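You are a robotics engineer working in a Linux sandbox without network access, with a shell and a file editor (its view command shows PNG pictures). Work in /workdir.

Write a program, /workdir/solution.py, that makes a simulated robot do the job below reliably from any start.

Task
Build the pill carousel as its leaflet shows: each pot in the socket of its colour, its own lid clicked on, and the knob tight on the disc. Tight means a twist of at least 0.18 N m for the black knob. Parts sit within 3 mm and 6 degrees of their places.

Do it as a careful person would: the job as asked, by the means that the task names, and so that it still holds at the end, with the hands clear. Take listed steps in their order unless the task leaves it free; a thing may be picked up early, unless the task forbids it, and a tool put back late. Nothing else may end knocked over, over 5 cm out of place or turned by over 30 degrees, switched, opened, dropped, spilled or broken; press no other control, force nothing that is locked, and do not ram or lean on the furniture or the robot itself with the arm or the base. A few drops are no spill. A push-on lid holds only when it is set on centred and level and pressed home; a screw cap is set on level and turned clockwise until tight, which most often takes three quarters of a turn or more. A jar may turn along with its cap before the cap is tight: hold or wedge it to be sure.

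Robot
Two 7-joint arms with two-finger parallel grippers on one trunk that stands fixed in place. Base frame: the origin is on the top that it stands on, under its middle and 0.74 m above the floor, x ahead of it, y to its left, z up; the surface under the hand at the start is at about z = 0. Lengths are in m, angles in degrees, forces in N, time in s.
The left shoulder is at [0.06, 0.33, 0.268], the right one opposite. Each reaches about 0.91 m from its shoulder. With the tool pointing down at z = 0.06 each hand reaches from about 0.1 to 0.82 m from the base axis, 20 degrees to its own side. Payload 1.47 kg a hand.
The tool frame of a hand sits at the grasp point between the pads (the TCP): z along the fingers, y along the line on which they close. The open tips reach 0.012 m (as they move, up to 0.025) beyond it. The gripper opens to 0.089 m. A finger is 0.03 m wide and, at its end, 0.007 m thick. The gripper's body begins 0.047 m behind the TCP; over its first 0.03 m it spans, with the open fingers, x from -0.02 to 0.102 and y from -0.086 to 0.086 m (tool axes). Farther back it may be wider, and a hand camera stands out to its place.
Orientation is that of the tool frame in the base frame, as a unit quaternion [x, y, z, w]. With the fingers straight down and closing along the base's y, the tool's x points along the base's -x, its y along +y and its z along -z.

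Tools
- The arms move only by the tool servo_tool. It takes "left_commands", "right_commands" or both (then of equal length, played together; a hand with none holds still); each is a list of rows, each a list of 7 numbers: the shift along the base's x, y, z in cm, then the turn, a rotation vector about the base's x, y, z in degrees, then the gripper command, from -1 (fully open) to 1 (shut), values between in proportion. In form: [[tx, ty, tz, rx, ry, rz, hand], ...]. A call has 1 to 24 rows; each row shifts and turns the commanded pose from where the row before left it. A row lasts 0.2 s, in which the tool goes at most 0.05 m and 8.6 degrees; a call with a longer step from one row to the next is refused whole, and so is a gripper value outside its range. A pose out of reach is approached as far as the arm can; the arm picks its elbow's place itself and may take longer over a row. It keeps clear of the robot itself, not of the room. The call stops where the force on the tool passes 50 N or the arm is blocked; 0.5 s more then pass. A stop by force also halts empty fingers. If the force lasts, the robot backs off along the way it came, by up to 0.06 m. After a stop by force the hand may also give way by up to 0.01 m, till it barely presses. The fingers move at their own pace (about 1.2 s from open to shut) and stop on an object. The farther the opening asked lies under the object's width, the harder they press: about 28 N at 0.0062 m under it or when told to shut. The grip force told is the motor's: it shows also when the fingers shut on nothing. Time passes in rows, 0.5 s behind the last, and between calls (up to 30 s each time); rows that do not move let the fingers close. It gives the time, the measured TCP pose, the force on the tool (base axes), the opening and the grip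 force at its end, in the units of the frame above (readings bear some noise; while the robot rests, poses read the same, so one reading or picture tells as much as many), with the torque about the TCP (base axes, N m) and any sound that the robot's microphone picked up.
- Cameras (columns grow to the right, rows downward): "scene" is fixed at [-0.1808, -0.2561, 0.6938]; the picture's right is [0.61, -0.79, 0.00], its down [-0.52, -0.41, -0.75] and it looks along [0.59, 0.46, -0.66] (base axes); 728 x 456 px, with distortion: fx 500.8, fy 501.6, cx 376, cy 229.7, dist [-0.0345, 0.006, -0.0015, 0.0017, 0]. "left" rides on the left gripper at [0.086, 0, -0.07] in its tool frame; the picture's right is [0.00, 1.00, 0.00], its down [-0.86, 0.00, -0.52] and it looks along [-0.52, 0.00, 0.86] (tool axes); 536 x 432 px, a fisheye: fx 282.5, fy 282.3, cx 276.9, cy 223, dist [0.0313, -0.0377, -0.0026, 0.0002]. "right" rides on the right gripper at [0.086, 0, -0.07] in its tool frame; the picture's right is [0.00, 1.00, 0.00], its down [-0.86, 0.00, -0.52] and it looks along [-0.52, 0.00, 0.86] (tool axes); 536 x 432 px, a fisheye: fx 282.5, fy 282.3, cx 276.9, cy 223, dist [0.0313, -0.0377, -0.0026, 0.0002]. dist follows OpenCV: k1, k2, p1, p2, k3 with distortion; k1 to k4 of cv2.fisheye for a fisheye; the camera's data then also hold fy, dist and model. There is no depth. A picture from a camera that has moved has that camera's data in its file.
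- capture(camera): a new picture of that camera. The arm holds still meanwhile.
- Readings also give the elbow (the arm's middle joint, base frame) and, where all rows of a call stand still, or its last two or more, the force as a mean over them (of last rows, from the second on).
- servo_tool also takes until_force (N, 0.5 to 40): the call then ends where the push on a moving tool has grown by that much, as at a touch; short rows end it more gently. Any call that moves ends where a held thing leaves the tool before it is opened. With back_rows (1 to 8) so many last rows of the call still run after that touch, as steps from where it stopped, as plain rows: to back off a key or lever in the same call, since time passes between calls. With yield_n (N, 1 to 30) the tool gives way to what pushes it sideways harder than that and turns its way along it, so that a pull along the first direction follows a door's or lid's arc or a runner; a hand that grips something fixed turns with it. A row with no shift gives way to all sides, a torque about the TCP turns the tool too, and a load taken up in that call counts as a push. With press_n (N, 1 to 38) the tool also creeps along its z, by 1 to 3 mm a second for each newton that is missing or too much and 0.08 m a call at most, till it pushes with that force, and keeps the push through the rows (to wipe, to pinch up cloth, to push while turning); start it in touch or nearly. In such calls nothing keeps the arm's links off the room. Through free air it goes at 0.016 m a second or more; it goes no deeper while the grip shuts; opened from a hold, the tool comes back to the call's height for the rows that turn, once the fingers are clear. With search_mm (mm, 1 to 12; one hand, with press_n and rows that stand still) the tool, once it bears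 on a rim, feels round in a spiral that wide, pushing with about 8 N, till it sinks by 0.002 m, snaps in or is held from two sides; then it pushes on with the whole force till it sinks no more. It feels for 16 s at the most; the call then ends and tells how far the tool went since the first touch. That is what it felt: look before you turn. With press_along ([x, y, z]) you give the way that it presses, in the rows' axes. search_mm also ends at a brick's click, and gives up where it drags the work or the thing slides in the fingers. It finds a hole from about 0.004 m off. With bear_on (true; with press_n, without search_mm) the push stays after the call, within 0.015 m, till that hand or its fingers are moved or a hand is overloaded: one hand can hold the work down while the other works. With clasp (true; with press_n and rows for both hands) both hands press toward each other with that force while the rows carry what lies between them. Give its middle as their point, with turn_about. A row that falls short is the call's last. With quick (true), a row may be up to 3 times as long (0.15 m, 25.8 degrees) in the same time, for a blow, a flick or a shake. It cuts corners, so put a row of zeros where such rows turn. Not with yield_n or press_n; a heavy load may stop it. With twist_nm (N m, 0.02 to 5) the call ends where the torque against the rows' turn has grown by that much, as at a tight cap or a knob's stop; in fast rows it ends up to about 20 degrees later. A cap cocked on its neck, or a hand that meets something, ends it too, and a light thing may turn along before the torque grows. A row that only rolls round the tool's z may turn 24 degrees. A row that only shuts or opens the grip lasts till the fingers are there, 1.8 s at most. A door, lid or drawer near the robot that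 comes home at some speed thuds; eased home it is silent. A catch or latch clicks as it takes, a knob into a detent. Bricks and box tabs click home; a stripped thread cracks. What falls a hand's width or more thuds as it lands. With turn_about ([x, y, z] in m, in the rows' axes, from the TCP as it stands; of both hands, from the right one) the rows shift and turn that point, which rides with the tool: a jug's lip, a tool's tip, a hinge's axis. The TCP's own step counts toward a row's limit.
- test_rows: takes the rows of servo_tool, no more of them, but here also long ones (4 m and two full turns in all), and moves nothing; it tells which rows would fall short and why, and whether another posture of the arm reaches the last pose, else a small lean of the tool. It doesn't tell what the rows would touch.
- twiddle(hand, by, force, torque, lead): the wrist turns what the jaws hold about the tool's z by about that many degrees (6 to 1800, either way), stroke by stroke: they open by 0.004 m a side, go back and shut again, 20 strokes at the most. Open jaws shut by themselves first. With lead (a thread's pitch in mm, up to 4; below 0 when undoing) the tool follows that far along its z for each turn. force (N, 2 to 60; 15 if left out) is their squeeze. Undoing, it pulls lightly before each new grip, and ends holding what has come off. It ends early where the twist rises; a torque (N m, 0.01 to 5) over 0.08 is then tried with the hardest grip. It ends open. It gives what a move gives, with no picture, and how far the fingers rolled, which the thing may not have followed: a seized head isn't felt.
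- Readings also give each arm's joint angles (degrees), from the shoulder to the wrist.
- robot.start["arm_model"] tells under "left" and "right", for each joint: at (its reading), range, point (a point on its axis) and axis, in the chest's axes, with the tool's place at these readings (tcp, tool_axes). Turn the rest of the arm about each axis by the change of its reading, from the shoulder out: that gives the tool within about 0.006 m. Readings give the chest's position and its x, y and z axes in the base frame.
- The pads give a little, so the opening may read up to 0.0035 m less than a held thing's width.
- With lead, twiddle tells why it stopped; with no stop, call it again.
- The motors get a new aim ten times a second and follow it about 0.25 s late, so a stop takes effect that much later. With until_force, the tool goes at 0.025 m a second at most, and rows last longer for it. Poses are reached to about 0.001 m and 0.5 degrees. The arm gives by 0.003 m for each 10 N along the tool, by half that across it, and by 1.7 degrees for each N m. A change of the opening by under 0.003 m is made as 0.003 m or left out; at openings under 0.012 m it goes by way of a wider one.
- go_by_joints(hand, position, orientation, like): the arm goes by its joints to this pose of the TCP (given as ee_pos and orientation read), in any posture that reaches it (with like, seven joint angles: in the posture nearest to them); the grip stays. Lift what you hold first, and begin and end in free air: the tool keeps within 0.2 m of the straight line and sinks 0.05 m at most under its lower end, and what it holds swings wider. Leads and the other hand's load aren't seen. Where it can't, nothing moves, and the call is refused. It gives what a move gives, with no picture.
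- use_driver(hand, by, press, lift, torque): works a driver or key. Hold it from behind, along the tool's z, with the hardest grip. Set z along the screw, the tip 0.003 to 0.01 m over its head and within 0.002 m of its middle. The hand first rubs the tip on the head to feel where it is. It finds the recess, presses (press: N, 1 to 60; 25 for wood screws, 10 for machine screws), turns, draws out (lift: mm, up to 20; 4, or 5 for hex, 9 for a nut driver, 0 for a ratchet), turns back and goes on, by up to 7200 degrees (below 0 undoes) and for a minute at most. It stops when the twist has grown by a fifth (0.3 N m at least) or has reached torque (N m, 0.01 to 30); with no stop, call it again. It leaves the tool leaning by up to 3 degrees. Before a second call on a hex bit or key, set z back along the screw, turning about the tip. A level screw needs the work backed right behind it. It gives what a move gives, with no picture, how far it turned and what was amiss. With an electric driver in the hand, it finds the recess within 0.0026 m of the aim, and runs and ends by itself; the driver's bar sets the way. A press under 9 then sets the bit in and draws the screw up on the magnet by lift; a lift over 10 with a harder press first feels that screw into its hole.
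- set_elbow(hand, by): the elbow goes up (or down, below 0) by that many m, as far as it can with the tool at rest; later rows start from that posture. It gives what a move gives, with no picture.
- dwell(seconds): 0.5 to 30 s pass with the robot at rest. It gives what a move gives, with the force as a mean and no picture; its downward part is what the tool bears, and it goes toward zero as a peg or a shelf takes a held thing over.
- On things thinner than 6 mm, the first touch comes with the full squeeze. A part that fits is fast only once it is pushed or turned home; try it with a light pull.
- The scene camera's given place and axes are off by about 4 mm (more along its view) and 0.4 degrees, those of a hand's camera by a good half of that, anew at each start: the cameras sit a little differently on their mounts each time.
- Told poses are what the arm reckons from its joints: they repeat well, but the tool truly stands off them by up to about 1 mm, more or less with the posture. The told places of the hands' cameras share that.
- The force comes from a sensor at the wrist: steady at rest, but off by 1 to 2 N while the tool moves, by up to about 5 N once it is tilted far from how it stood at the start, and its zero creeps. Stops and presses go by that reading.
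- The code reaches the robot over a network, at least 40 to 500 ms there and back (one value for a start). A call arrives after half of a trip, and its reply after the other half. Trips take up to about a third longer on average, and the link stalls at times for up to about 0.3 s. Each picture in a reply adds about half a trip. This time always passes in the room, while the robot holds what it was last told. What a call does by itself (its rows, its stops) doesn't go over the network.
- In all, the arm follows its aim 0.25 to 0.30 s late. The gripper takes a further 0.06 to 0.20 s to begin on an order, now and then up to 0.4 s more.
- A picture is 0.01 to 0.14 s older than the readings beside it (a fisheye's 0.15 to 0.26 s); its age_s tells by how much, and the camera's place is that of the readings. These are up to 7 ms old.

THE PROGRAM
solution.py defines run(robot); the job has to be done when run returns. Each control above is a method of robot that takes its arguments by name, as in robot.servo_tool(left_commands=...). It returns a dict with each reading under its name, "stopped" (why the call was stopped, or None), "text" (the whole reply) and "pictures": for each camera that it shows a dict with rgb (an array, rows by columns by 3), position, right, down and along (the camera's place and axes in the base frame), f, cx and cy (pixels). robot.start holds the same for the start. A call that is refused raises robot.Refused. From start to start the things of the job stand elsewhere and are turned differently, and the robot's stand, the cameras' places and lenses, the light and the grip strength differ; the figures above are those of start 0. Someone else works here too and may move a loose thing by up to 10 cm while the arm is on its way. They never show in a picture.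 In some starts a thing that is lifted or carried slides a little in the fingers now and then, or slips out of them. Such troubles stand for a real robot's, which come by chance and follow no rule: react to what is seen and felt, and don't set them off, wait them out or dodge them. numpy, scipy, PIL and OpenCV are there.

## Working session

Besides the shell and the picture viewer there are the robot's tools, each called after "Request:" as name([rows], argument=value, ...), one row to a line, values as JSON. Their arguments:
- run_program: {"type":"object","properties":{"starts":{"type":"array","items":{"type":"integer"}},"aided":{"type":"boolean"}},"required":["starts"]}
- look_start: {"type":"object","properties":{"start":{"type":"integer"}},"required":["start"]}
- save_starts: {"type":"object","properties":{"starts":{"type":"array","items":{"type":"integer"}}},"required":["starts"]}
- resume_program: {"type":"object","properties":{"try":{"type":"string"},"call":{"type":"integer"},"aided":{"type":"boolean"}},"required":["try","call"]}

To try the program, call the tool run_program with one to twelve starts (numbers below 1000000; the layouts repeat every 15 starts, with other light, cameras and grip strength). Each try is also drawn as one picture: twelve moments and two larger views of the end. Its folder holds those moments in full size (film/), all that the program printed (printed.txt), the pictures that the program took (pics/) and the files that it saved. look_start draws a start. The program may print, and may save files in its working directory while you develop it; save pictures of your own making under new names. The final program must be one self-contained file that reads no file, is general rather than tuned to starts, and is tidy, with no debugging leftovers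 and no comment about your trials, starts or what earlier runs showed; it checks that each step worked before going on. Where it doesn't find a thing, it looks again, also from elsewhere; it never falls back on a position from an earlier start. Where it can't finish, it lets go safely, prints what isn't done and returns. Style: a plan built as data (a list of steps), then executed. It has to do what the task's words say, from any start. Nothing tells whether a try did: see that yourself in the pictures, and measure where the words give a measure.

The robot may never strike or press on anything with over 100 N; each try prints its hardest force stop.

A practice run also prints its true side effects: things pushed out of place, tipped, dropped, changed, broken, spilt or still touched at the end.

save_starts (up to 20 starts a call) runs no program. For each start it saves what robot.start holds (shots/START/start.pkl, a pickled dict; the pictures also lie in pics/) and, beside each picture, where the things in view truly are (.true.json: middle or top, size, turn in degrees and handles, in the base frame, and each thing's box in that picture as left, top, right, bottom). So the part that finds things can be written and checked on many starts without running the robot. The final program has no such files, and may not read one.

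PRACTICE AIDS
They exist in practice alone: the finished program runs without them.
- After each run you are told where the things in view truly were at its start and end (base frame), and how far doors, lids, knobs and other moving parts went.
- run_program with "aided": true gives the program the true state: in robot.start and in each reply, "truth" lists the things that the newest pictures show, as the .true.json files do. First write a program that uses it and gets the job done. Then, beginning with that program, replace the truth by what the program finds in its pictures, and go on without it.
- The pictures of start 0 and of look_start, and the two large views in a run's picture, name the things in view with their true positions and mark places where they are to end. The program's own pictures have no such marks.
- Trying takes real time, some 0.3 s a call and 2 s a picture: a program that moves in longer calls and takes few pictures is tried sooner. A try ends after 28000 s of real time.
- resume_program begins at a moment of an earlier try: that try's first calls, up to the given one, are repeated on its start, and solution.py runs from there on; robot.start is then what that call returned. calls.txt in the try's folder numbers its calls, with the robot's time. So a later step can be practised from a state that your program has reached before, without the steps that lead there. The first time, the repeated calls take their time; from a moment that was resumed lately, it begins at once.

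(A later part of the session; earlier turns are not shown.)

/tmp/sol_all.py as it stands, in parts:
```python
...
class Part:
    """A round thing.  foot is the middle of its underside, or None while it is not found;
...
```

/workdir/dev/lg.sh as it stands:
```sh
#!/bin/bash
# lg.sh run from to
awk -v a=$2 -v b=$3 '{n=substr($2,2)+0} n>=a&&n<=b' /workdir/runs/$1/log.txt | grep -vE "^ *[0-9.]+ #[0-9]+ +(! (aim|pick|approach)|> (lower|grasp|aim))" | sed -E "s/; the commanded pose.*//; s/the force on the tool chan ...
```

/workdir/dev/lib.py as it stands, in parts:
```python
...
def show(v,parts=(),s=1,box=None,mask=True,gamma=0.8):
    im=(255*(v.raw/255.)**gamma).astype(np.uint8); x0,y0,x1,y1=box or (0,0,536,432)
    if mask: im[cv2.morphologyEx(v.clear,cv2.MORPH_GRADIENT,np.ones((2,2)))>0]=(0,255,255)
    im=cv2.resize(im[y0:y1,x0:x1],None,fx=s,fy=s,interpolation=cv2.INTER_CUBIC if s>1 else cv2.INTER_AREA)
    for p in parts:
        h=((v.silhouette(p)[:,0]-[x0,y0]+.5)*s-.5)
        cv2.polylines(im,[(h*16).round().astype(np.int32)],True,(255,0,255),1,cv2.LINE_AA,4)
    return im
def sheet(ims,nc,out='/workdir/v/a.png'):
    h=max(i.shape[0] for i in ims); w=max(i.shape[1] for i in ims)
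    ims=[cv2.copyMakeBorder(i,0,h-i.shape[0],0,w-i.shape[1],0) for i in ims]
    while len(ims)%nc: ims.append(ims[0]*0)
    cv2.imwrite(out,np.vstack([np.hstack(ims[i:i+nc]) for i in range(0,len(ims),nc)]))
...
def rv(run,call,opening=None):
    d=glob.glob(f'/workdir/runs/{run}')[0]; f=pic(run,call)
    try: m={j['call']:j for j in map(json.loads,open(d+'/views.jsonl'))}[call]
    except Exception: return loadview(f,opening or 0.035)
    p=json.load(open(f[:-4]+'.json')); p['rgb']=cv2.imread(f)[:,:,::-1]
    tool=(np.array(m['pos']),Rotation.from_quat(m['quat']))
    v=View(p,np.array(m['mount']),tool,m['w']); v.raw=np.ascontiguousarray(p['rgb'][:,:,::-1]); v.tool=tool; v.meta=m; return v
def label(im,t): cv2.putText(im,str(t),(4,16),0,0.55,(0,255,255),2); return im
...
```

View /workdir/v/a.png

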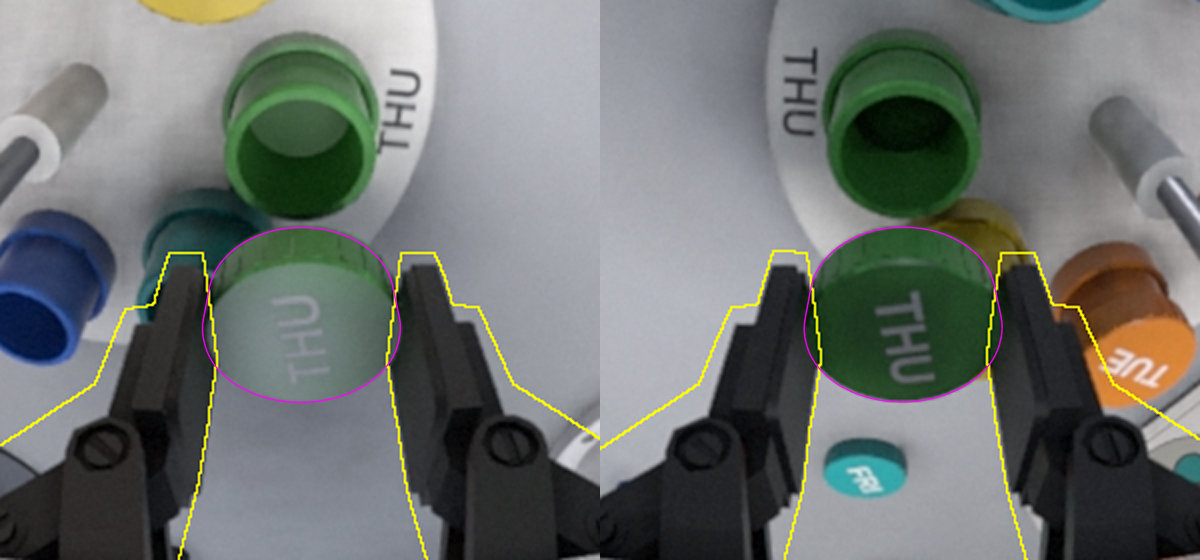

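```bash
cd /workdir && for r in runs/016_start{4,7,0}; do echo $r; grep -hE "< measure_hold|< lower|< touch_top|< twist|search_mm|< study" $r/log.txt | sed -E 's/ +/ /g; s/^ ?[0-9.]+ //; s/< measure_hold View = None//; s/@\[[^]]*\]//' | cut -c1-100 | paste -sd' ' | fold -w 240; done; dev/lg.sh 016_start4 462 500 150
```

```text
runs/016_start4
#53  pot [-0.7555 0.4564 40.9381] pitch -0.2 #55 < lower = 0.0008  #67  pot [-0.4443 0.3983 39.8933] pitch -0.1 #69 < lower = 0.0114  #70 . servo 3 {'press_n': 8.0, 'search_mm': 3} [0.3251, 0.139, 0.0523] F [-0.4, 0.1, 0.5] Tz 0.02 w  #91  
pot [-0.8564 0.0804 41.6335] pitch -0.2 #93 < lower = 0.0108  #94 . servo 3 {'press_n': 8.0, 'search_mm': 3} [0.294, 0.1856, 0.0538] F [-0.5, 0.1, 0.1] Tz 0.01 w  #114  pot [ 0.2864 0.0239 41.3572] pitch 0.0 #116 < lower = 0.0115  #117 . se
rvo 3 {'press_n': 8.0, 'search_mm': 3} [0.3114, 0.2401, 0.0534] F [-0.4, 0.4, 0.6] Tz 0.01  #130  pot [ 0.0924 -0.1623 40.0879] pitch 0.1 #132 < lower = 0.0113  #133 . servo 3 {'press_n': 8.0, 'search_mm': 3} [0.4147, 0.2307, 0.0523] F [-0.
8, 0.0, 0.6] Tz 0.01  #147 < lower = -0.0003  #160  pot [-0.7228 0.0876 41.5128] pitch -0.2 #162 < lower = 0.0002  #174 < lower = 0.0008  #185  pot [ 0.5012 -0.4778 41.7015] pitch 0.1 #187 < lower = 0.0004  #217  lid [-0.456 -0.3046 25.2614
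] pitch 0.0 #219 < lower = 0.0009  #226 < touch_top red lid = 0.0523  #247  lid [ 0.0404 0.0978 25.7561] pitch -0.2 #249 < lower = 0.0006  #255 < touch_top yellow lid = 0.0521  #267  lid [ 0.1554 0.6154 24.9975] pitch -0.2 #269 < lower = 0.
0008  #275 < touch_top teal lid = 0.0521  #308 < study purple lid@None,[ 0.5294 -0.0314 0.0057] = True middle [ 0.5293 -0.0316 0.0074] tilt 7  #325  lid [-1.8394 0.2922 28.7441] pitch -0.1 #327 < lower = -0.0004  #333 < touch_top purple lid
 = 0.0520  #345  lid [ 0.6584 -0.0747 25.004 ] pitch 0.0 #347 < lower = 0.0011  #353 < touch_top green lid = 0.0521  #367 < lower = 0.0005  #378  lid [-0.3405 0.0368 25.9947] pitch -0.1 #380 < lower = 0.0008  #386 < touch_top blue lid = 0.0
521  #398 < lower = -0.0006  #411  lid [-0.2602 -0.0664 25.0211] pitch -0.0 #413 < lower = 0.0008  #419 < touch_top orange lid = 0.0520  #442  disc [-1.3921 0.3797 30.9674] pitch -0.2 #444 < lower = 0.0004  #465  knob [ 0.9038 -0.0206 27.91
72] pitch 0.2 #467 < lower = 0.0001  #487 < twist 0.0317,0.2500 = 0.2900  #493 < touch_top black knob = 0.0913 
runs/016_start7
#46  pot [ 0.3528 0.0126 40.6492] pitch 0.2 #48 < lower = 0.0007  #62  pot [ 0.5721 0.2069 40.8813] pitch -0.1 #64 < lower = 0.0004  #96 < study blue pot@None,[0.6488 0.4949 0.018 ] = True middle [0.6481 0.4948 0.018 ] tilt 0 az 0 TR #115  
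pot [-0.3446 0.6378 42.1288] pitch 0.2 #117 < lower = 0.0080  #118 . servo 3 {'press_n': 8.0, 'search_mm': 3} [0.3827, 0.3154, 0.0543] F [-7.9, -11.9, 10.6] Tz 0. #131  pot [ 0.3972 0.6304 41.0719] pitch 0.2 #133 < lower = 0.0009  #145  pot
 [ 0.6873 0.3171 40.5628] pitch 0.1 #147 < lower = 0.0010  #159 < lower = 0.0000  #171  pot [ 0.2795 0.151 40.2161] pitch -0.2 #173 < lower = 0.0006  #185 < lower = 0.0004  #197  pot [ 0.5199 0.5025 41.3033] pitch -0.0 #199 < lower = 0.0004
  #221  lid [ 0.7057 -0.1161 25.9336] pitch 0.2 #223 < lower = 0.0004  #230 < touch_top red lid = 0.0513  #253 < lower = 0.0004  #264  lid [ 0.3847 0.2049 25.9147] pitch 0.1 #266 < lower = 0.0011  #272 < touch_top orange lid = 0.0512  #284 
 lid [-0.0052 -0.0113 25.8625] pitch -0.1 #286 < lower = 0.0009  #292 < touch_top yellow lid = 0.0514  #309 < lower = 0.0009  #322  lid [ 0.3544 0.188 26.0605] pitch -0.2 #324 < lower = 0.0007  #330 < touch_top green lid = 0.0515  #343  lid
 [ 0.1625 0.6769 25.6134] pitch 0.1 #345 < lower = 0.0012  #351 < touch_top teal lid = 0.0513  #372 < lower = 0.0005  #383  lid [ 0.1326 0.7749 25.1465] pitch -0.2 #385 < lower = 0.0010  #392 < touch_top blue lid = 0.0514  #413  lid [-0.212
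6 0.0771 25.114 ] pitch 0.3 #415 < lower = 0.0010  #421 < touch_top purple lid = 0.0513  #445  disc [-0.3503 0.2235 30.8317] pitch -0.2 #447 < lower = 0.0271  #448 . servo 3 {'press_n': 8.0, 'search_mm': 3} [0.3887, 0.2502, 0.0834] F [0.1, 
0.2, 0.3] Tz -0.01  #472  knob [ 0.7823 0.1887 28.1442] pitch -0.0 #474 < lower = 0.0006  #492 < twist 0.0317,0.2500 = 0.2900  #497 < touch_top black knob = 0.0907 
runs/016_start0
#43  pot [-0.3952 0.1114 41.2008] pitch 0.0 #45 < lower = 0.0008  #59  pot [ 0.2847 -0.1052 41.6797] pitch -0.3 #61 < lower = 0.0003  #78  pot [-0.0342 0.7029 40.1543] pitch -0.2 #80 < lower = 0.0006  #103  pot [ 0.8232 0.3002 40.4709] pitc
h -0.3 #105 < lower = 0.0005  #117  pot [ 0.0143 0.3136 41.0677] pitch 0.1 #119 < lower = 0.0008  #132 < lower = 0.0006  #143  pot [ 0.1473 0.7415 39.4884] pitch -0.3 #145 < lower = 0.0003  #158 < lower = 0.0008  #169  pot [ 0.3604 0.2841 4
1.0907] pitch -0.2 #171 < lower = 0.0104  #172 . servo 3 {'press_n': 8.0, 'search_mm': 3} [0.3403, 0.263, 0.0539] F [0.2, 0.6, 0.3] Tz 0.0 w 0 #204  lid [ 0.0846 0.2589 24.2435] pitch 0.1 #206 < lower = 0.0010  #213 < touch_top orange lid =
 0.0521  #234 < lower = 0.0008  #246  lid [-0.1076 0.0135 25.9206] pitch -0.1 #248 < lower = 0.0007  #255 < touch_top yellow lid = 0.0523  #278 < lower = 0.0001  #290  lid [ 1.1596 0.4538 25.2846] pitch -0.3 #292 < lower = 0.0011  #298 < to
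uch_top green lid = 0.0521  #310  lid [-0.016 0.5901 24.7661] pitch -0.3 #312 < lower = 0.0013  #318 < touch_top teal lid = 0.0523  #331  lid [ 0.0675 0.1999 24.8386] pitch -0.2 #333 < lower = 0.0010  #339 < touch_top blue lid = 0.0522  #35
1  lid [ 0.7668 0.5361 25.0246] pitch 0.1 #353 < lower = 0.0013  #359 < touch_top purple lid = 0.0522  #372 < lower = 0.0002  #383  lid [-0.2499 0.3317 25.2419] pitch -0.4 #385 < lower = 0.0010  #391 < touch_top red lid = 0.0524  #412  disc
 [ 0.2775 0.0345 31.8652] pitch 0.0 #414 < lower = 0.0003  #443  knob [ 0.4384 0.5899 28.1896] pitch 0.1 #445 < lower = 0.0002  #463 < twist 0.0317,0.2500 = 0.2800  #468 < touch_top black knob = 0.0915 
 839.1 #462 . servo 5 [0.4355,0.4236,0.0705] F [0.7,0.5,-0.5] Tz 0.03 w 0.032 27.4 ez 0.56 
 842.6 #464 . servo 11 [0.3247,0.1171,0.1315] F [0.8,0.5,-0.6] Tz 0.02 w 0.032 27.3 ez 0.5619 
 842.6 #464 < approach [ 0.3596 0.1946 0.1053 65.6837 0. ] [(0,0.1)] [-24.316 0.329 0.105 90. 0. ] J[ 21 -18 18 151 8 46 99]
 842.6 #465 . capture 
 842.6 #465 fit [ 0.88 -0.03 -0.11 0. -1.08 0. ] 1.00
 842.6 #465 fit [0.02 0.03 0.05 0. 0. 0. ] 1.00
 842.6 #465 < measure_hold View = None knob [ 0.9038 -0.0206 27.9172] pitch 0.2
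 842.6 #465 fit [-0.24 0.15 -0.17 0. ] 0.86
 842.6 #465 < measure_base True [0.3594 0.1948] 341.76
 842.6 #465 < aim = [ 0.359 0.1939 0.1051 65.6837 0.1584] 
 846.1 #466 . servo 9 [0.3588,0.1939,0.1162] F [0.4,0.3,-0.9] Tz 0.04 w 0.032 27.8 ez 0.5628 
 848.2 #467 . servo 7 {uf: 4.0} [0.3594,0.194,0.1052] F [0.9,0.2,0.3] Tz 0.05 w 0.032 27.0 ez 0.564 stopped in row 6 : TOUCH
 848.2 #467 < lower = 0.0001 
 849.5 #468 . servo 1 [0.3594,0.194,0.1051] F [1.0,0.3,0.0] Tz 0.02 w 0.042 0.1 ez 0.564 
 851.4 #469 . servo 5 [0.3589,0.1935,0.1485] F [0.6,0.3,-0.5] Tz 0.03 w 0.042 0.1 ez 0.5591 
 851.4 #469 > screw_on black knob@[0.3594 0.1948 0.0772]
 854.3 #471 . servo 8 [0.3595,0.1949,0.1382] F [0.5,0.3,-0.4] Tz 0.02 w 0.046 0.0 ez 0.5589 
 854.3 #471 < approach [ 0.3594 0.1948 0.1053 110.69 0. ] [(0,0.3)] [-24.31 0.328 0.105 135. 0. ] J[ 7 -21 18 153 9 48 128]
 857.1 #472 . servo 9 {uf: 6.0} [0.3595,0.1943,0.1071] F [0.5,0.4,-0.2] Tz 0.03 w 0.046 0.1 ez 0.5627 
 859.2 #473 . servo 1 [0.3598,0.1944,0.1074] F [0.7,0.7,0.1] Tz 0.02 w 0.0312 27.4 ez 0.5631 
 859.2 #473 < grasp = True 
 864.9 #474 . servo 24 {'press_n': 5.0,'twist_nm': 0.25} [0.3597,0.1948,0.1067] F [-1.8,1.2,4.6] Tz 0.06 w 0.0312 27.5 ez 0.5641 
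 868.2 #475 . servo 12 {'press_n': 5.0,'twist_nm': 0.25} [0.3599,0.1948,0.1063] F [-1.6,2.0,5.2] Tz 0.06 w 0.0312 27.6 ez 0.5631 
 870.1 #476 . servo 1 [0.3599,0.1949,0.1063] F [0.8,0.8,-0.2] Tz 0.03 w 0.0436 0.0 ez 0.5631 
 875.9 #477 . servo 24 [0.3597,0.1947,0.1041] F [0.7,0.4,-0.7] Tz 0.02 w 0.0436 0.1 ez 0.564 
 877.6 #478 . servo 4 [0.3598,0.1946,0.1041] F [0.8,0.8,-0.4] Tz 0.03 w 0.0436 0.1 ez 0.5642 
 946.8 #479 . twidd 0 {'hand': 'left','by': 1080,'force': 25,'torque': 0.25,'lead': 1.25} [0.3594,0.1948,0.1005] F [0.4,0.6,-0.4] Tz 0.02 w 0.048 0.0 
1019.9 #480 . twidd 0 {'hand': 'left','by': 1080,'force': 25,'torque': 0.25,'lead': 1.25} [0.3597,0.1949,0.0976] F [0.3,0.8,-0.4] Tz 0.02 w 0.0476 0.0
1022.3 #481 . servo 1 [0.3597,0.1949,0.0977] F [0.5,0.4,-0.6] Tz 0.0 w 0.0312 27.3 ez 0.5631 
1023.5 #482 . servo 1 [0.3597,0.1949,0.0977] F [1.3,0.8,-0.6] Tz -0.01 w 0.0312 28.0 ez 0.5631 
1024.6 #483 . servo 1 [0.3596,0.1949,0.0977] F [1.2,0.6,-0.6] Tz 0.22 w 0.0312 27.3 ez 0.5631 
1025.7 #484 . servo 1 [0.3596,0.1949,0.0977] F [1.1,1.1,-0.5] Tz 0.14 w 0.0312 26.6 ez 0.5631 
1027.0 #485 . servo 1 [0.3596,0.195,0.0977] F [0.9,0.2,-0.5] Tz 0.26 w 0.0312 27.6 ez 0.5631 
1028.1 #486 . servo 1 [0.3596,0.195,0.0977] F [0.7,0.8,-0.5] Tz 0.31 w 0.0312 27.7 ez 0.5631 
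1029.6 #487 . servo 1 [0.3596,0.195,0.0976] F [0.5,0.5,-0.6] Tz 0.02 w 0.0436 0.0 ez 0.5631 
1029.6 #487 < twist 0.0317,0.2500 = 0.2900 
1031.2 #488 . servo 4 [0.3598,0.195,0.1283] F [0.0,1.1,-0.5] Tz 0.02 w 0.0436 0.0 ez 0.5589 
1032.5 #489 . set_e 0 {'hand': 'left','by': 0.3} [0.3598,0.195,0.1281] F [0.0,1.0,-0.4] Tz 0.02 w 0.0436 0.1 ez 0.5589 left hand out of reach,approach
1034.9 #491 . servo 5 [0.3592,0.1951,0.138] F [0.4,0.8,-0.2] Tz 0.03 w 0.0156 0.0 ez 0.558 
1034.9 #491 < approach [ 0.3594 0.1948 0.1053 -69.31 0. ] [(0,0.1)] [-24.31 0.328 0.105 -45. 0. ] J[ 48 -22 -24 153 -12 48 -36]
1035.9 #492 . servo 1 [0.3593,0.1951,0.138] F [0.4,0.8,-0.1] Tz 0.02 w 0.0156 0.0 ez 0.558 
1038.7 #493 . servo 11 {uf: 4.0} [0.3594,0.1946,0.1168] F [-0.1,0.6,0.7] Tz 0.03 w 0.0152 0.1 ez 0.5611 stopped in row 10 : TOUCH
1038.7 #493 < touch_top black knob@[0.3594 0.1948 0.0772] = 0.0913 
1040.4 #494 . servo 4 [0.3594,0.1946,0.1572] F [0.4,0.8,-0.4] Tz 0.02 w 0.0156 0.1 ez 0.556 
1040.4 #494 > let_go 
1040.4 #494 > park 
1044.9 #495 . servo 18 [0.0922,0.708,0.3301] F [0.3,0.5,-0.1] Tz 0.03 w 0.0156 0.2 ez 0.5067 
```

```bash
cd /workdir && grep -h "twidd" runs/016_start*/log.txt | sed -E 's/ +/ /g' | cut -c90-520; grep -h "search_mm" runs/016_start*/log.txt | sed -E 's/ +/ /g' | cut -c55-420; dev/lg.sh 016_start7 113 122 150; dev/lg.sh 016_start4 276 327 130 | grep -v " fit \|servo"
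```

```text
.25} [0.4066, 0.2554, 0.1007] F [0.7, 0.3, -0.2] Tz 0.01 w 0.0471 0.0 ez 0.566 fingers rolled: 1080.0 | strokes: 7
.25} [0.4065, 0.2554, 0.0972] F [0.6, 0.3, -0.3] Tz 0.01 w 0.0476 0.1 ez 0.5659 fingers rolled: 817.0 | strokes: 7 | stopped: the twist at the wrist rose to the torque asked for
.25} [0.3594, 0.1948, 0.1005] F [0.4, 0.6, -0.4] Tz 0.02 w 0.048 0.0 ez 0.561 fingers rolled: 1080.0 | strokes: 7
.25} [0.3597, 0.1949, 0.0976] F [0.3, 0.8, -0.4] Tz 0.02 w 0.0476 0.0 ez 0.5631 fingers rolled: 810.0 | strokes: 7 | stopped: the twist at the wrist rose to the torque asked for
.25} [0.3893, 0.2497, 0.1] F [-0.1, 0.0, 0.5] Tz 0.02 w 0.0479 0.0 ez 0.5649 fingers rolled: 1080.0 | strokes: 7
.25} [0.3895, 0.2502, 0.0978] F [-0.1, 0.2, 0.3] Tz 0.0 w 0.0483 0.0 ez 0.5649 fingers rolled: 812.0 | strokes: 7 | stopped: the twist at the wrist rose to the torque asked for
 [0.3403, 0.263, 0.0539] F [0.2, 0.6, 0.3] Tz 0.0 w 0.0352 27.3 ez 0.563 the left tool went since the first touch: [-0.0008, -0.0007, 0.0] | stopped in row 3 (left hand): it sank and bears again, or is held from two sides; the commanded pose is now the measured one
[0.2843, 0.2913, 0.0534] F [-0.1, -0.1, 0.5] Tz 0.0 w 0.0347 26.7 ez 0.55 the left tool went since the first touch: [-0.0018, -0.0024, 0.0001] | stopped in row 3 (left hand): it sank and bears again, or is held from two sides; the commanded pose is now the measured one
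[0.3251, 0.139, 0.0523] F [-0.4, 0.1, 0.5] Tz 0.02 w 0.0348 26.9 ez 0.565 the left tool went since the first touch: [-0.0012, 0.0013, -0.0112] | stopped in row 3 (left hand): it sank and bears again, or is held from two sides; the commanded pose is now the measured one
[0.294, 0.1856, 0.0538] F [-0.5, 0.1, 0.1] Tz 0.01 w 0.0356 22.9 ez 0.564 the left tool went since the first touch: [-0.0009, 0.0008, -0.0111] | stopped in row 3 (left hand): it sank and bears again, or is held from two sides; the commanded pose is now the measured one
 [0.3114, 0.2401, 0.0534] F [-0.4, 0.4, 0.6] Tz 0.01 w 0.036 22.5 ez 0.5631 the left tool went since the first touch: [-0.0016, 0.0002, -0.0114] | stopped in row 3 (left hand): it sank and bears again, or is held from two sides; the commanded pose is now the measured one
 [0.4147, 0.2307, 0.0523] F [-0.8, 0.0, 0.6] Tz 0.01 w 0.036 27.3 ez 0.5601 the left tool went since the first touch: [-0.0002, -0.0002, -0.0099] | stopped in row 3 (left hand): it sank and bears again, or is held from two sides; the commanded pose is now the measured one
 [0.3827, 0.3154, 0.0543] F [-7.9, -11.9, 10.6] Tz 0.06 w 0.0357 28.1 ez 0.5649 the left tool went since the first touch: [-0.0046, 0.0017, -0.0004]
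 [0.3887, 0.2502, 0.0834] F [0.1, 0.2, 0.3] Tz -0.01 w 0.0241 27.2 ez 0.563 the left tool went since the first touch: [-0.0022, 0.0005, -0.0002] | stopped in row 3 (left hand): it sank and bears again, or is held from two sides; the commanded pose is now the measured one
 225.0 #114 . servo 13 [0.3861,0.3119,0.0858] F [0.4,0.2,0.3] Tz 0.01 w 0.036 28.5 ez 0.5651 
 225.0 #114 < approach [ 0.3871 0.3145 0.0533 72.2805 0. ] [(0,2.5)] [-2.72 0.327 0.053 75. 0. ] J[ 15 -13 -12 157 -5 36 79]
 225.0 #115 . capture TRUTH blue pill pot [0.387,0.312,0.061] 0 
 225.0 #115 fit [-0.11 0.54 0.75 0. 14.57 0. ] 0.86
 225.0 #115 fit [-0.06 -0.51 -0.05 0. 0. 0. ] 0.85
 225.0 #115 < measure_hold View = None pot [-0.3446 0.6378 42.1288] pitch 0.2
 225.0 #115 fit [ 0.51 -0.54 0.69 0.23] 0.91
 225.0 #115 < measure_base True [0.3929 0.2481] 351.74
 225.0 #115 < aim = [ 0.387 0.3143 0.0541 72.2805 0.2276] 
 228.0 #116 . servo 5 [0.3873,0.3144,0.0717] F [0.0,0.3,0.3] Tz 0.0 w 0.036 28.1 ez 0.5649 
 230.2 #117 . servo 9 {uf: 4.0} [0.3872,0.3138,0.0621] F [0.3,-0.7,0.1] Tz 0.01 w 0.036 27.2 ez 0.5651 stopped in row 6 : TOUCH
 230.2 #117 < lower = 0.0080 
 248.4 #118 . servo 3 {'press_n': 8.0,'search_mm': 3} [0.3827,0.3154,0.0543] F [-7.9,-11.9,10.6] Tz 0.06 w 0.0357 28.1 ez 0.5649 the left tool went si
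 250.1 #119 . servo 5 {uf: 4.0} [0.3828,0.3154,0.0541] F [0.0,-0.3,0.5] Tz 0.0 w 0.0357 27.5 ez 0.5649 stopped in row 4 : TOUCH
 251.7 #120 . servo 1 [0.3828,0.3154,0.0541] F [0.1,0.0,0.3] Tz 0.0 w 0.0448 0.1 ez 0.5649 
 253.8 #121 . servo 5 [0.3826,0.3156,0.0986] F [0.2,0.1,-0.1] Tz 0.01 w 0.0448 0.0 ez 0.564 
 255.2 #122 . servo 2 [0.3826,0.3155,0.0984] F [0.0,0.1,0.3] Tz 0.0 w 0.0448 0.0 ez 0.5641 
 255.2 #122 > seat purple pot@[0.3226 0.435 0. ]
 255.2 #122 > pick purple pot@[0.3226 0.435 0. ],135.0000
 499.2 #278 > fit_lid purple lid@[ 0.531 -0.0374 -0. ]
 499.2 #278 > seat purple lid@[ 0.531 -0.0374 -0. ]
 499.2 #278 > pick purple lid@[ 0.531 -0.0374 -0. ],-45.0000
 499.2 #278 > gauge [ 0.531 -0.0374 0.0057]
 503.2 #280 < approach [ 0.4517 -0.0263 0.27 -12.2882 13. ] [(0,0.6)] [-42.288 0.53 0.27 30. 13. ] J[ 15 2 30 111 -9 56 37]
 505.3 #282 . capture TRUTH teal pot lid [0.313,0.241,0.045] 0 
 507.5 #284 . capture 
 509.8 #286 . capture 
 509.8 #286 < gauge = True 
 515.4 #287 . set_e 0 {'hand': 'left','by': 0.3} [0.4584,0.0063,0.2693] F [0.6,0.0,-0.7] Tz 0.02 w 0.0888 0.0 ez 0.5621 left hand 
 519.3 #289 < approach [ 0.5205 -0.0329 0.036 -22.956 60. ] [(0,17.1)] [-38.244 0.586 0.036 15.288 60. ] J[ 20 21 24 136 -146 42 1
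 519.3 #290 . capture 
 519.3 #290 < measure purple lid@[ 0.531 -0.0374 -0. ] = [-0.0033 0.0004 0. ] 
 528.6 #294 < grasp = False 
 528.6 #294 > search purple lid@[ 0.5276 -0.037 -0. ],[ 0.5276 -0.037 0.0057]
 529.9 #295 . set_e 0 {'hand': 'left','by': 0.3} [0.4759,-0.0151,0.062] F [0.6,0.1,-0.6] Tz -0.03 w 0.0516 0.1 ez 0.522 left hand 
 533.7 #297 < approach [ 0.5078 -0.0342 0.22 -9.1181 8. ] [(0,1.0)] [-39.118 0.577 0.22 30. 8. ] J[ 19 17 25 100 -13 58 39]
 535.5 #299 . capture TRUTH purple pot lid [0.53,-0.031,0.006] 0 
 539.9 #301 < approach [ 0.4709 -0.0091 0.14 50.4692 0. ] [(0,3.1)] [-39.531 0.533 0.14 90. 0. ] J[ 22 18 19 110 -7 53 95]
 539.9 #302 . capture 
 544.9 #304 < approach [ 0.4693 0.0206 0.19 -52.0796 5. ] [(0,3.4)] [-37.08 0.513 0.19 -15. 5. ] J[ 13 8 25 116 -2 52 -13]
 544.9 #305 . capture 
 550.1 #307 < approach [ 0.4993 0.0114 0.19 -155.9502 5. ] [(0,3.6)] [ -35.95 0.543 0.19 -120. 5. ] J[ 9 20 29 100 -6 65 -116]
 550.1 #308 . capture 
 550.1 #308 likely -0.00 tilt 13
 550.1 #308 likely -0.45 tilt 167
 550.1 #308 < study purple lid@None,[ 0.5294 -0.0314 0.0057] = True middle [ 0.5293 -0.0316 0.0074] tilt 7 az -65 TRUE ([0.53,-0.0
 550.1 #308 > gauge [ 0.5293 -0.0316 0.0074]
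 550.1 #308 < gauge = False 
 555.7 #309 . set_e 0 {'hand': 'left','by': 0.3} [0.4995,0.0113,0.1904] F [0.4,0.5,-0.9] Tz 0.03 w 0.0888 0.0 ez 0.5281 left hand 
 568.2 #314 < approach [ 0.5283 -0.0322 0.0279 -127.5828 -3. ] [(0,18.4)] [-37.716 0.592 0.028 -89.867 -3. ] J[ 22 34 21 96 -19 52
 568.2 #315 . capture 
 568.2 #315 < measure purple lid@[ 0.529 -0.0309 0.0017] = [ 0. -0.0002 -0. ] 
 574.9 #317 < grasp = True 
 598.5 #324 < approach [ 0.415 0.2307 0.0665 -60.6276 0.1824] [(0,1.2)] [-15.619 0.369 0.067 -45.008 0.182] J[ 2 -10 11 152 3 38 -
 598.5 #325 . capture TRUTH purple pot lid [0.4,0.255,0.074] 3 
 598.5 #325 < measure_hold View = None lid [-1.8394 0.2922 28.7441] pitch -0.1
 598.5 #325 < measure_base True [0.3598 0.1944] 341.72
 598.5 #325 < measure purple pot@[0.4151 0.2305 0.012 ] = [-0. 0. -0.] 
 598.5 #325 < aim = [ 0.4163 0.229 0.069 -60.6276 -0.1248] 
 603.8 #327 < lower = -0.0004 
```

```bash
cd /workdir && dev/lg.sh 016_start4 289 295 150; dev/lg.sh 016_start4 309 324 150; cd dev; cat > t15.py <<'E'
from lib import *
ims=[]
for c,f in ((290,[0.5276,-0.037,0]),(299,[0.53,-0.031,0]),(305,[0.53,-0.031,0]),(315,[0.53,-0.031,0])):
    v=rv('016_start4',c)
    ims.append(label(show(v,[Part('lid','purple',np.array(f))]),c))
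sheet(ims,2)
E
python t15.py
```

```text
 519.3 #289 . servo 12 [0.4762,-0.0142,0.0635] F [0.7,0.0,-0.5] Tz 0.0 w 0.0516 0.1 ez 0.5229 
 519.3 #289 < approach [ 0.5205 -0.0329 0.036 -22.956 60. ] [(0,17.1)] [-38.244 0.586 0.036 15.288 60. ] J[ 20 21 24 136 -146 42 156]
 519.3 #290 . capture 
 519.3 #290 fit [-3.34 0.38 0.53 0. 0. 0. ] 0.99
 519.3 #290 < measure purple lid@[ 0.531 -0.0374 -0. ] = [-0.0033 0.0004 0. ] 
 523.8 #291 . servo 15 {uf: 6.0} [0.5175,-0.0322,0.0366] F [-0.1,-0.4,0.5] Tz 0.04 w 0.0516 0.1 ez 0.4929 
 525.2 #292 . servo 1 [0.5177,-0.033,0.0371] F [0.1,0.7,2.0] Tz -0.04 w 0.0335 0.1 ez 0.4929 
 526.8 #293 . servo 1 [0.5176,-0.0332,0.0357] F [0.3,0.0,-0.6] Tz 0.0 w 0.0516 0.0 ez 0.492 
 528.6 #294 . servo 5 [0.4757,-0.0151,0.0621] F [0.8,0.1,-0.6] Tz -0.05 w 0.0516 0.0 ez 0.522 
 528.6 #294 < grasp = False 
 528.6 #294 > search purple lid@[ 0.5276 -0.037 -0. ],[ 0.5276 -0.037 0.0057]
 529.9 #295 . set_e 0 {'hand': 'left','by': 0.3} [0.4759,-0.0151,0.062] F [0.6,0.1,-0.6] Tz -0.03 w 0.0516 0.1 ez 0.522 left hand out of reach,approac
 555.7 #309 . set_e 0 {'hand': 'left','by': 0.3} [0.4995,0.0113,0.1904] F [0.4,0.5,-0.9] Tz 0.03 w 0.0888 0.0 ez 0.5281 left hand out of reach,approac
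 558.4 #311 . servo 7 [0.4882,0.0014,0.1441] F [0.5,0.8,-0.7] Tz 0.02 w 0.0636 0.1 ez 0.527 
 564.1 #312 . servo 24 {uf: 7.0} [0.5248,-0.0323,0.0937] F [0.5,0.4,-0.8] Tz 0.02 w 0.0636 0.0 ez 0.4869 
 566.5 #313 . servo 7 {uf: 7.0} [0.5275,-0.0349,0.0829] F [0.5,0.2,-0.6] Tz 0.02 w 0.0636 0.0 ez 0.482 
 568.2 #314 . servo 4 [0.5274,-0.0349,0.0831] F [0.4,0.4,-0.7] Tz 0.03 w 0.0636 0.0 ez 0.482 
 568.2 #314 < approach [ 0.5283 -0.0322 0.0279 -127.5828 -3. ] [(0,18.4)] [-37.716 0.592 0.028 -89.867 -3. ] J[ 22 34 21 96 -19 52 -77]
 568.2 #315 . capture 
 568.2 #315 fit [ 0.04 -0.22 -0.53 0. 0. 0. ] 0.81
 568.2 #315 < measure purple lid@[ 0.529 -0.0309 0.0017] = [ 0. -0.0002 -0. ] 
 572.7 #316 . servo 15 {uf: 6.0} [0.5275,-0.0328,0.0278] F [0.8,0.7,-0.5] Tz 0.03 w 0.0636 0.1 ez 0.461 
 574.9 #317 . servo 1 [0.5275,-0.0329,0.028] F [0.8,0.8,-0.3] Tz 0.02 w 0.0416 27.1 ez 0.461 
 574.9 #317 < grasp = True 
 576.8 #318 . servo 5 [0.5269,-0.0336,0.0697] F [0.8,0.1,-1.2] Tz 0.02 w 0.0416 27.9 ez 0.477 
 579.0 #320 . servo 4 [0.5269,-0.0336,0.0696] F [0.6,0.1,-1.6] Tz 0.02 w 0.0416 28.0 ez 0.477 
 584.7 #321 . servo 24 {uf: 7.0} [0.5139,-0.0003,0.1257] F [0.4,0.4,-1.0] Tz 0.02 w 0.0416 27.3 ez 0.5119 
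 590.4 #322 . servo 24 {uf: 7.0} [0.4858,0.058,0.1117] F [0.6,0.6,-0.4] Tz 0.02 w 0.0416 27.3 ez 0.5349 
 595.6 #323 . servo 21 {uf: 7.0} [0.4681,0.1027,0.0839] F [0.8,0.3,-1.0] Tz 0.03 w 0.0416 27.3 ez 0.542 
 598.5 #324 . servo 10 [0.4004,0.254,0.0957] F [0.7,0.7,-0.9] Tz 0.02 w 0.0416 26.7 ez 0.5658 
 598.5 #324 < approach [ 0.415 0.2307 0.0665 -60.6276 0.1824] [(0,1.2)] [-15.619 0.369 0.067 -45.008 0.182] J[ 2 -10 11 152 3 38 -50]
```

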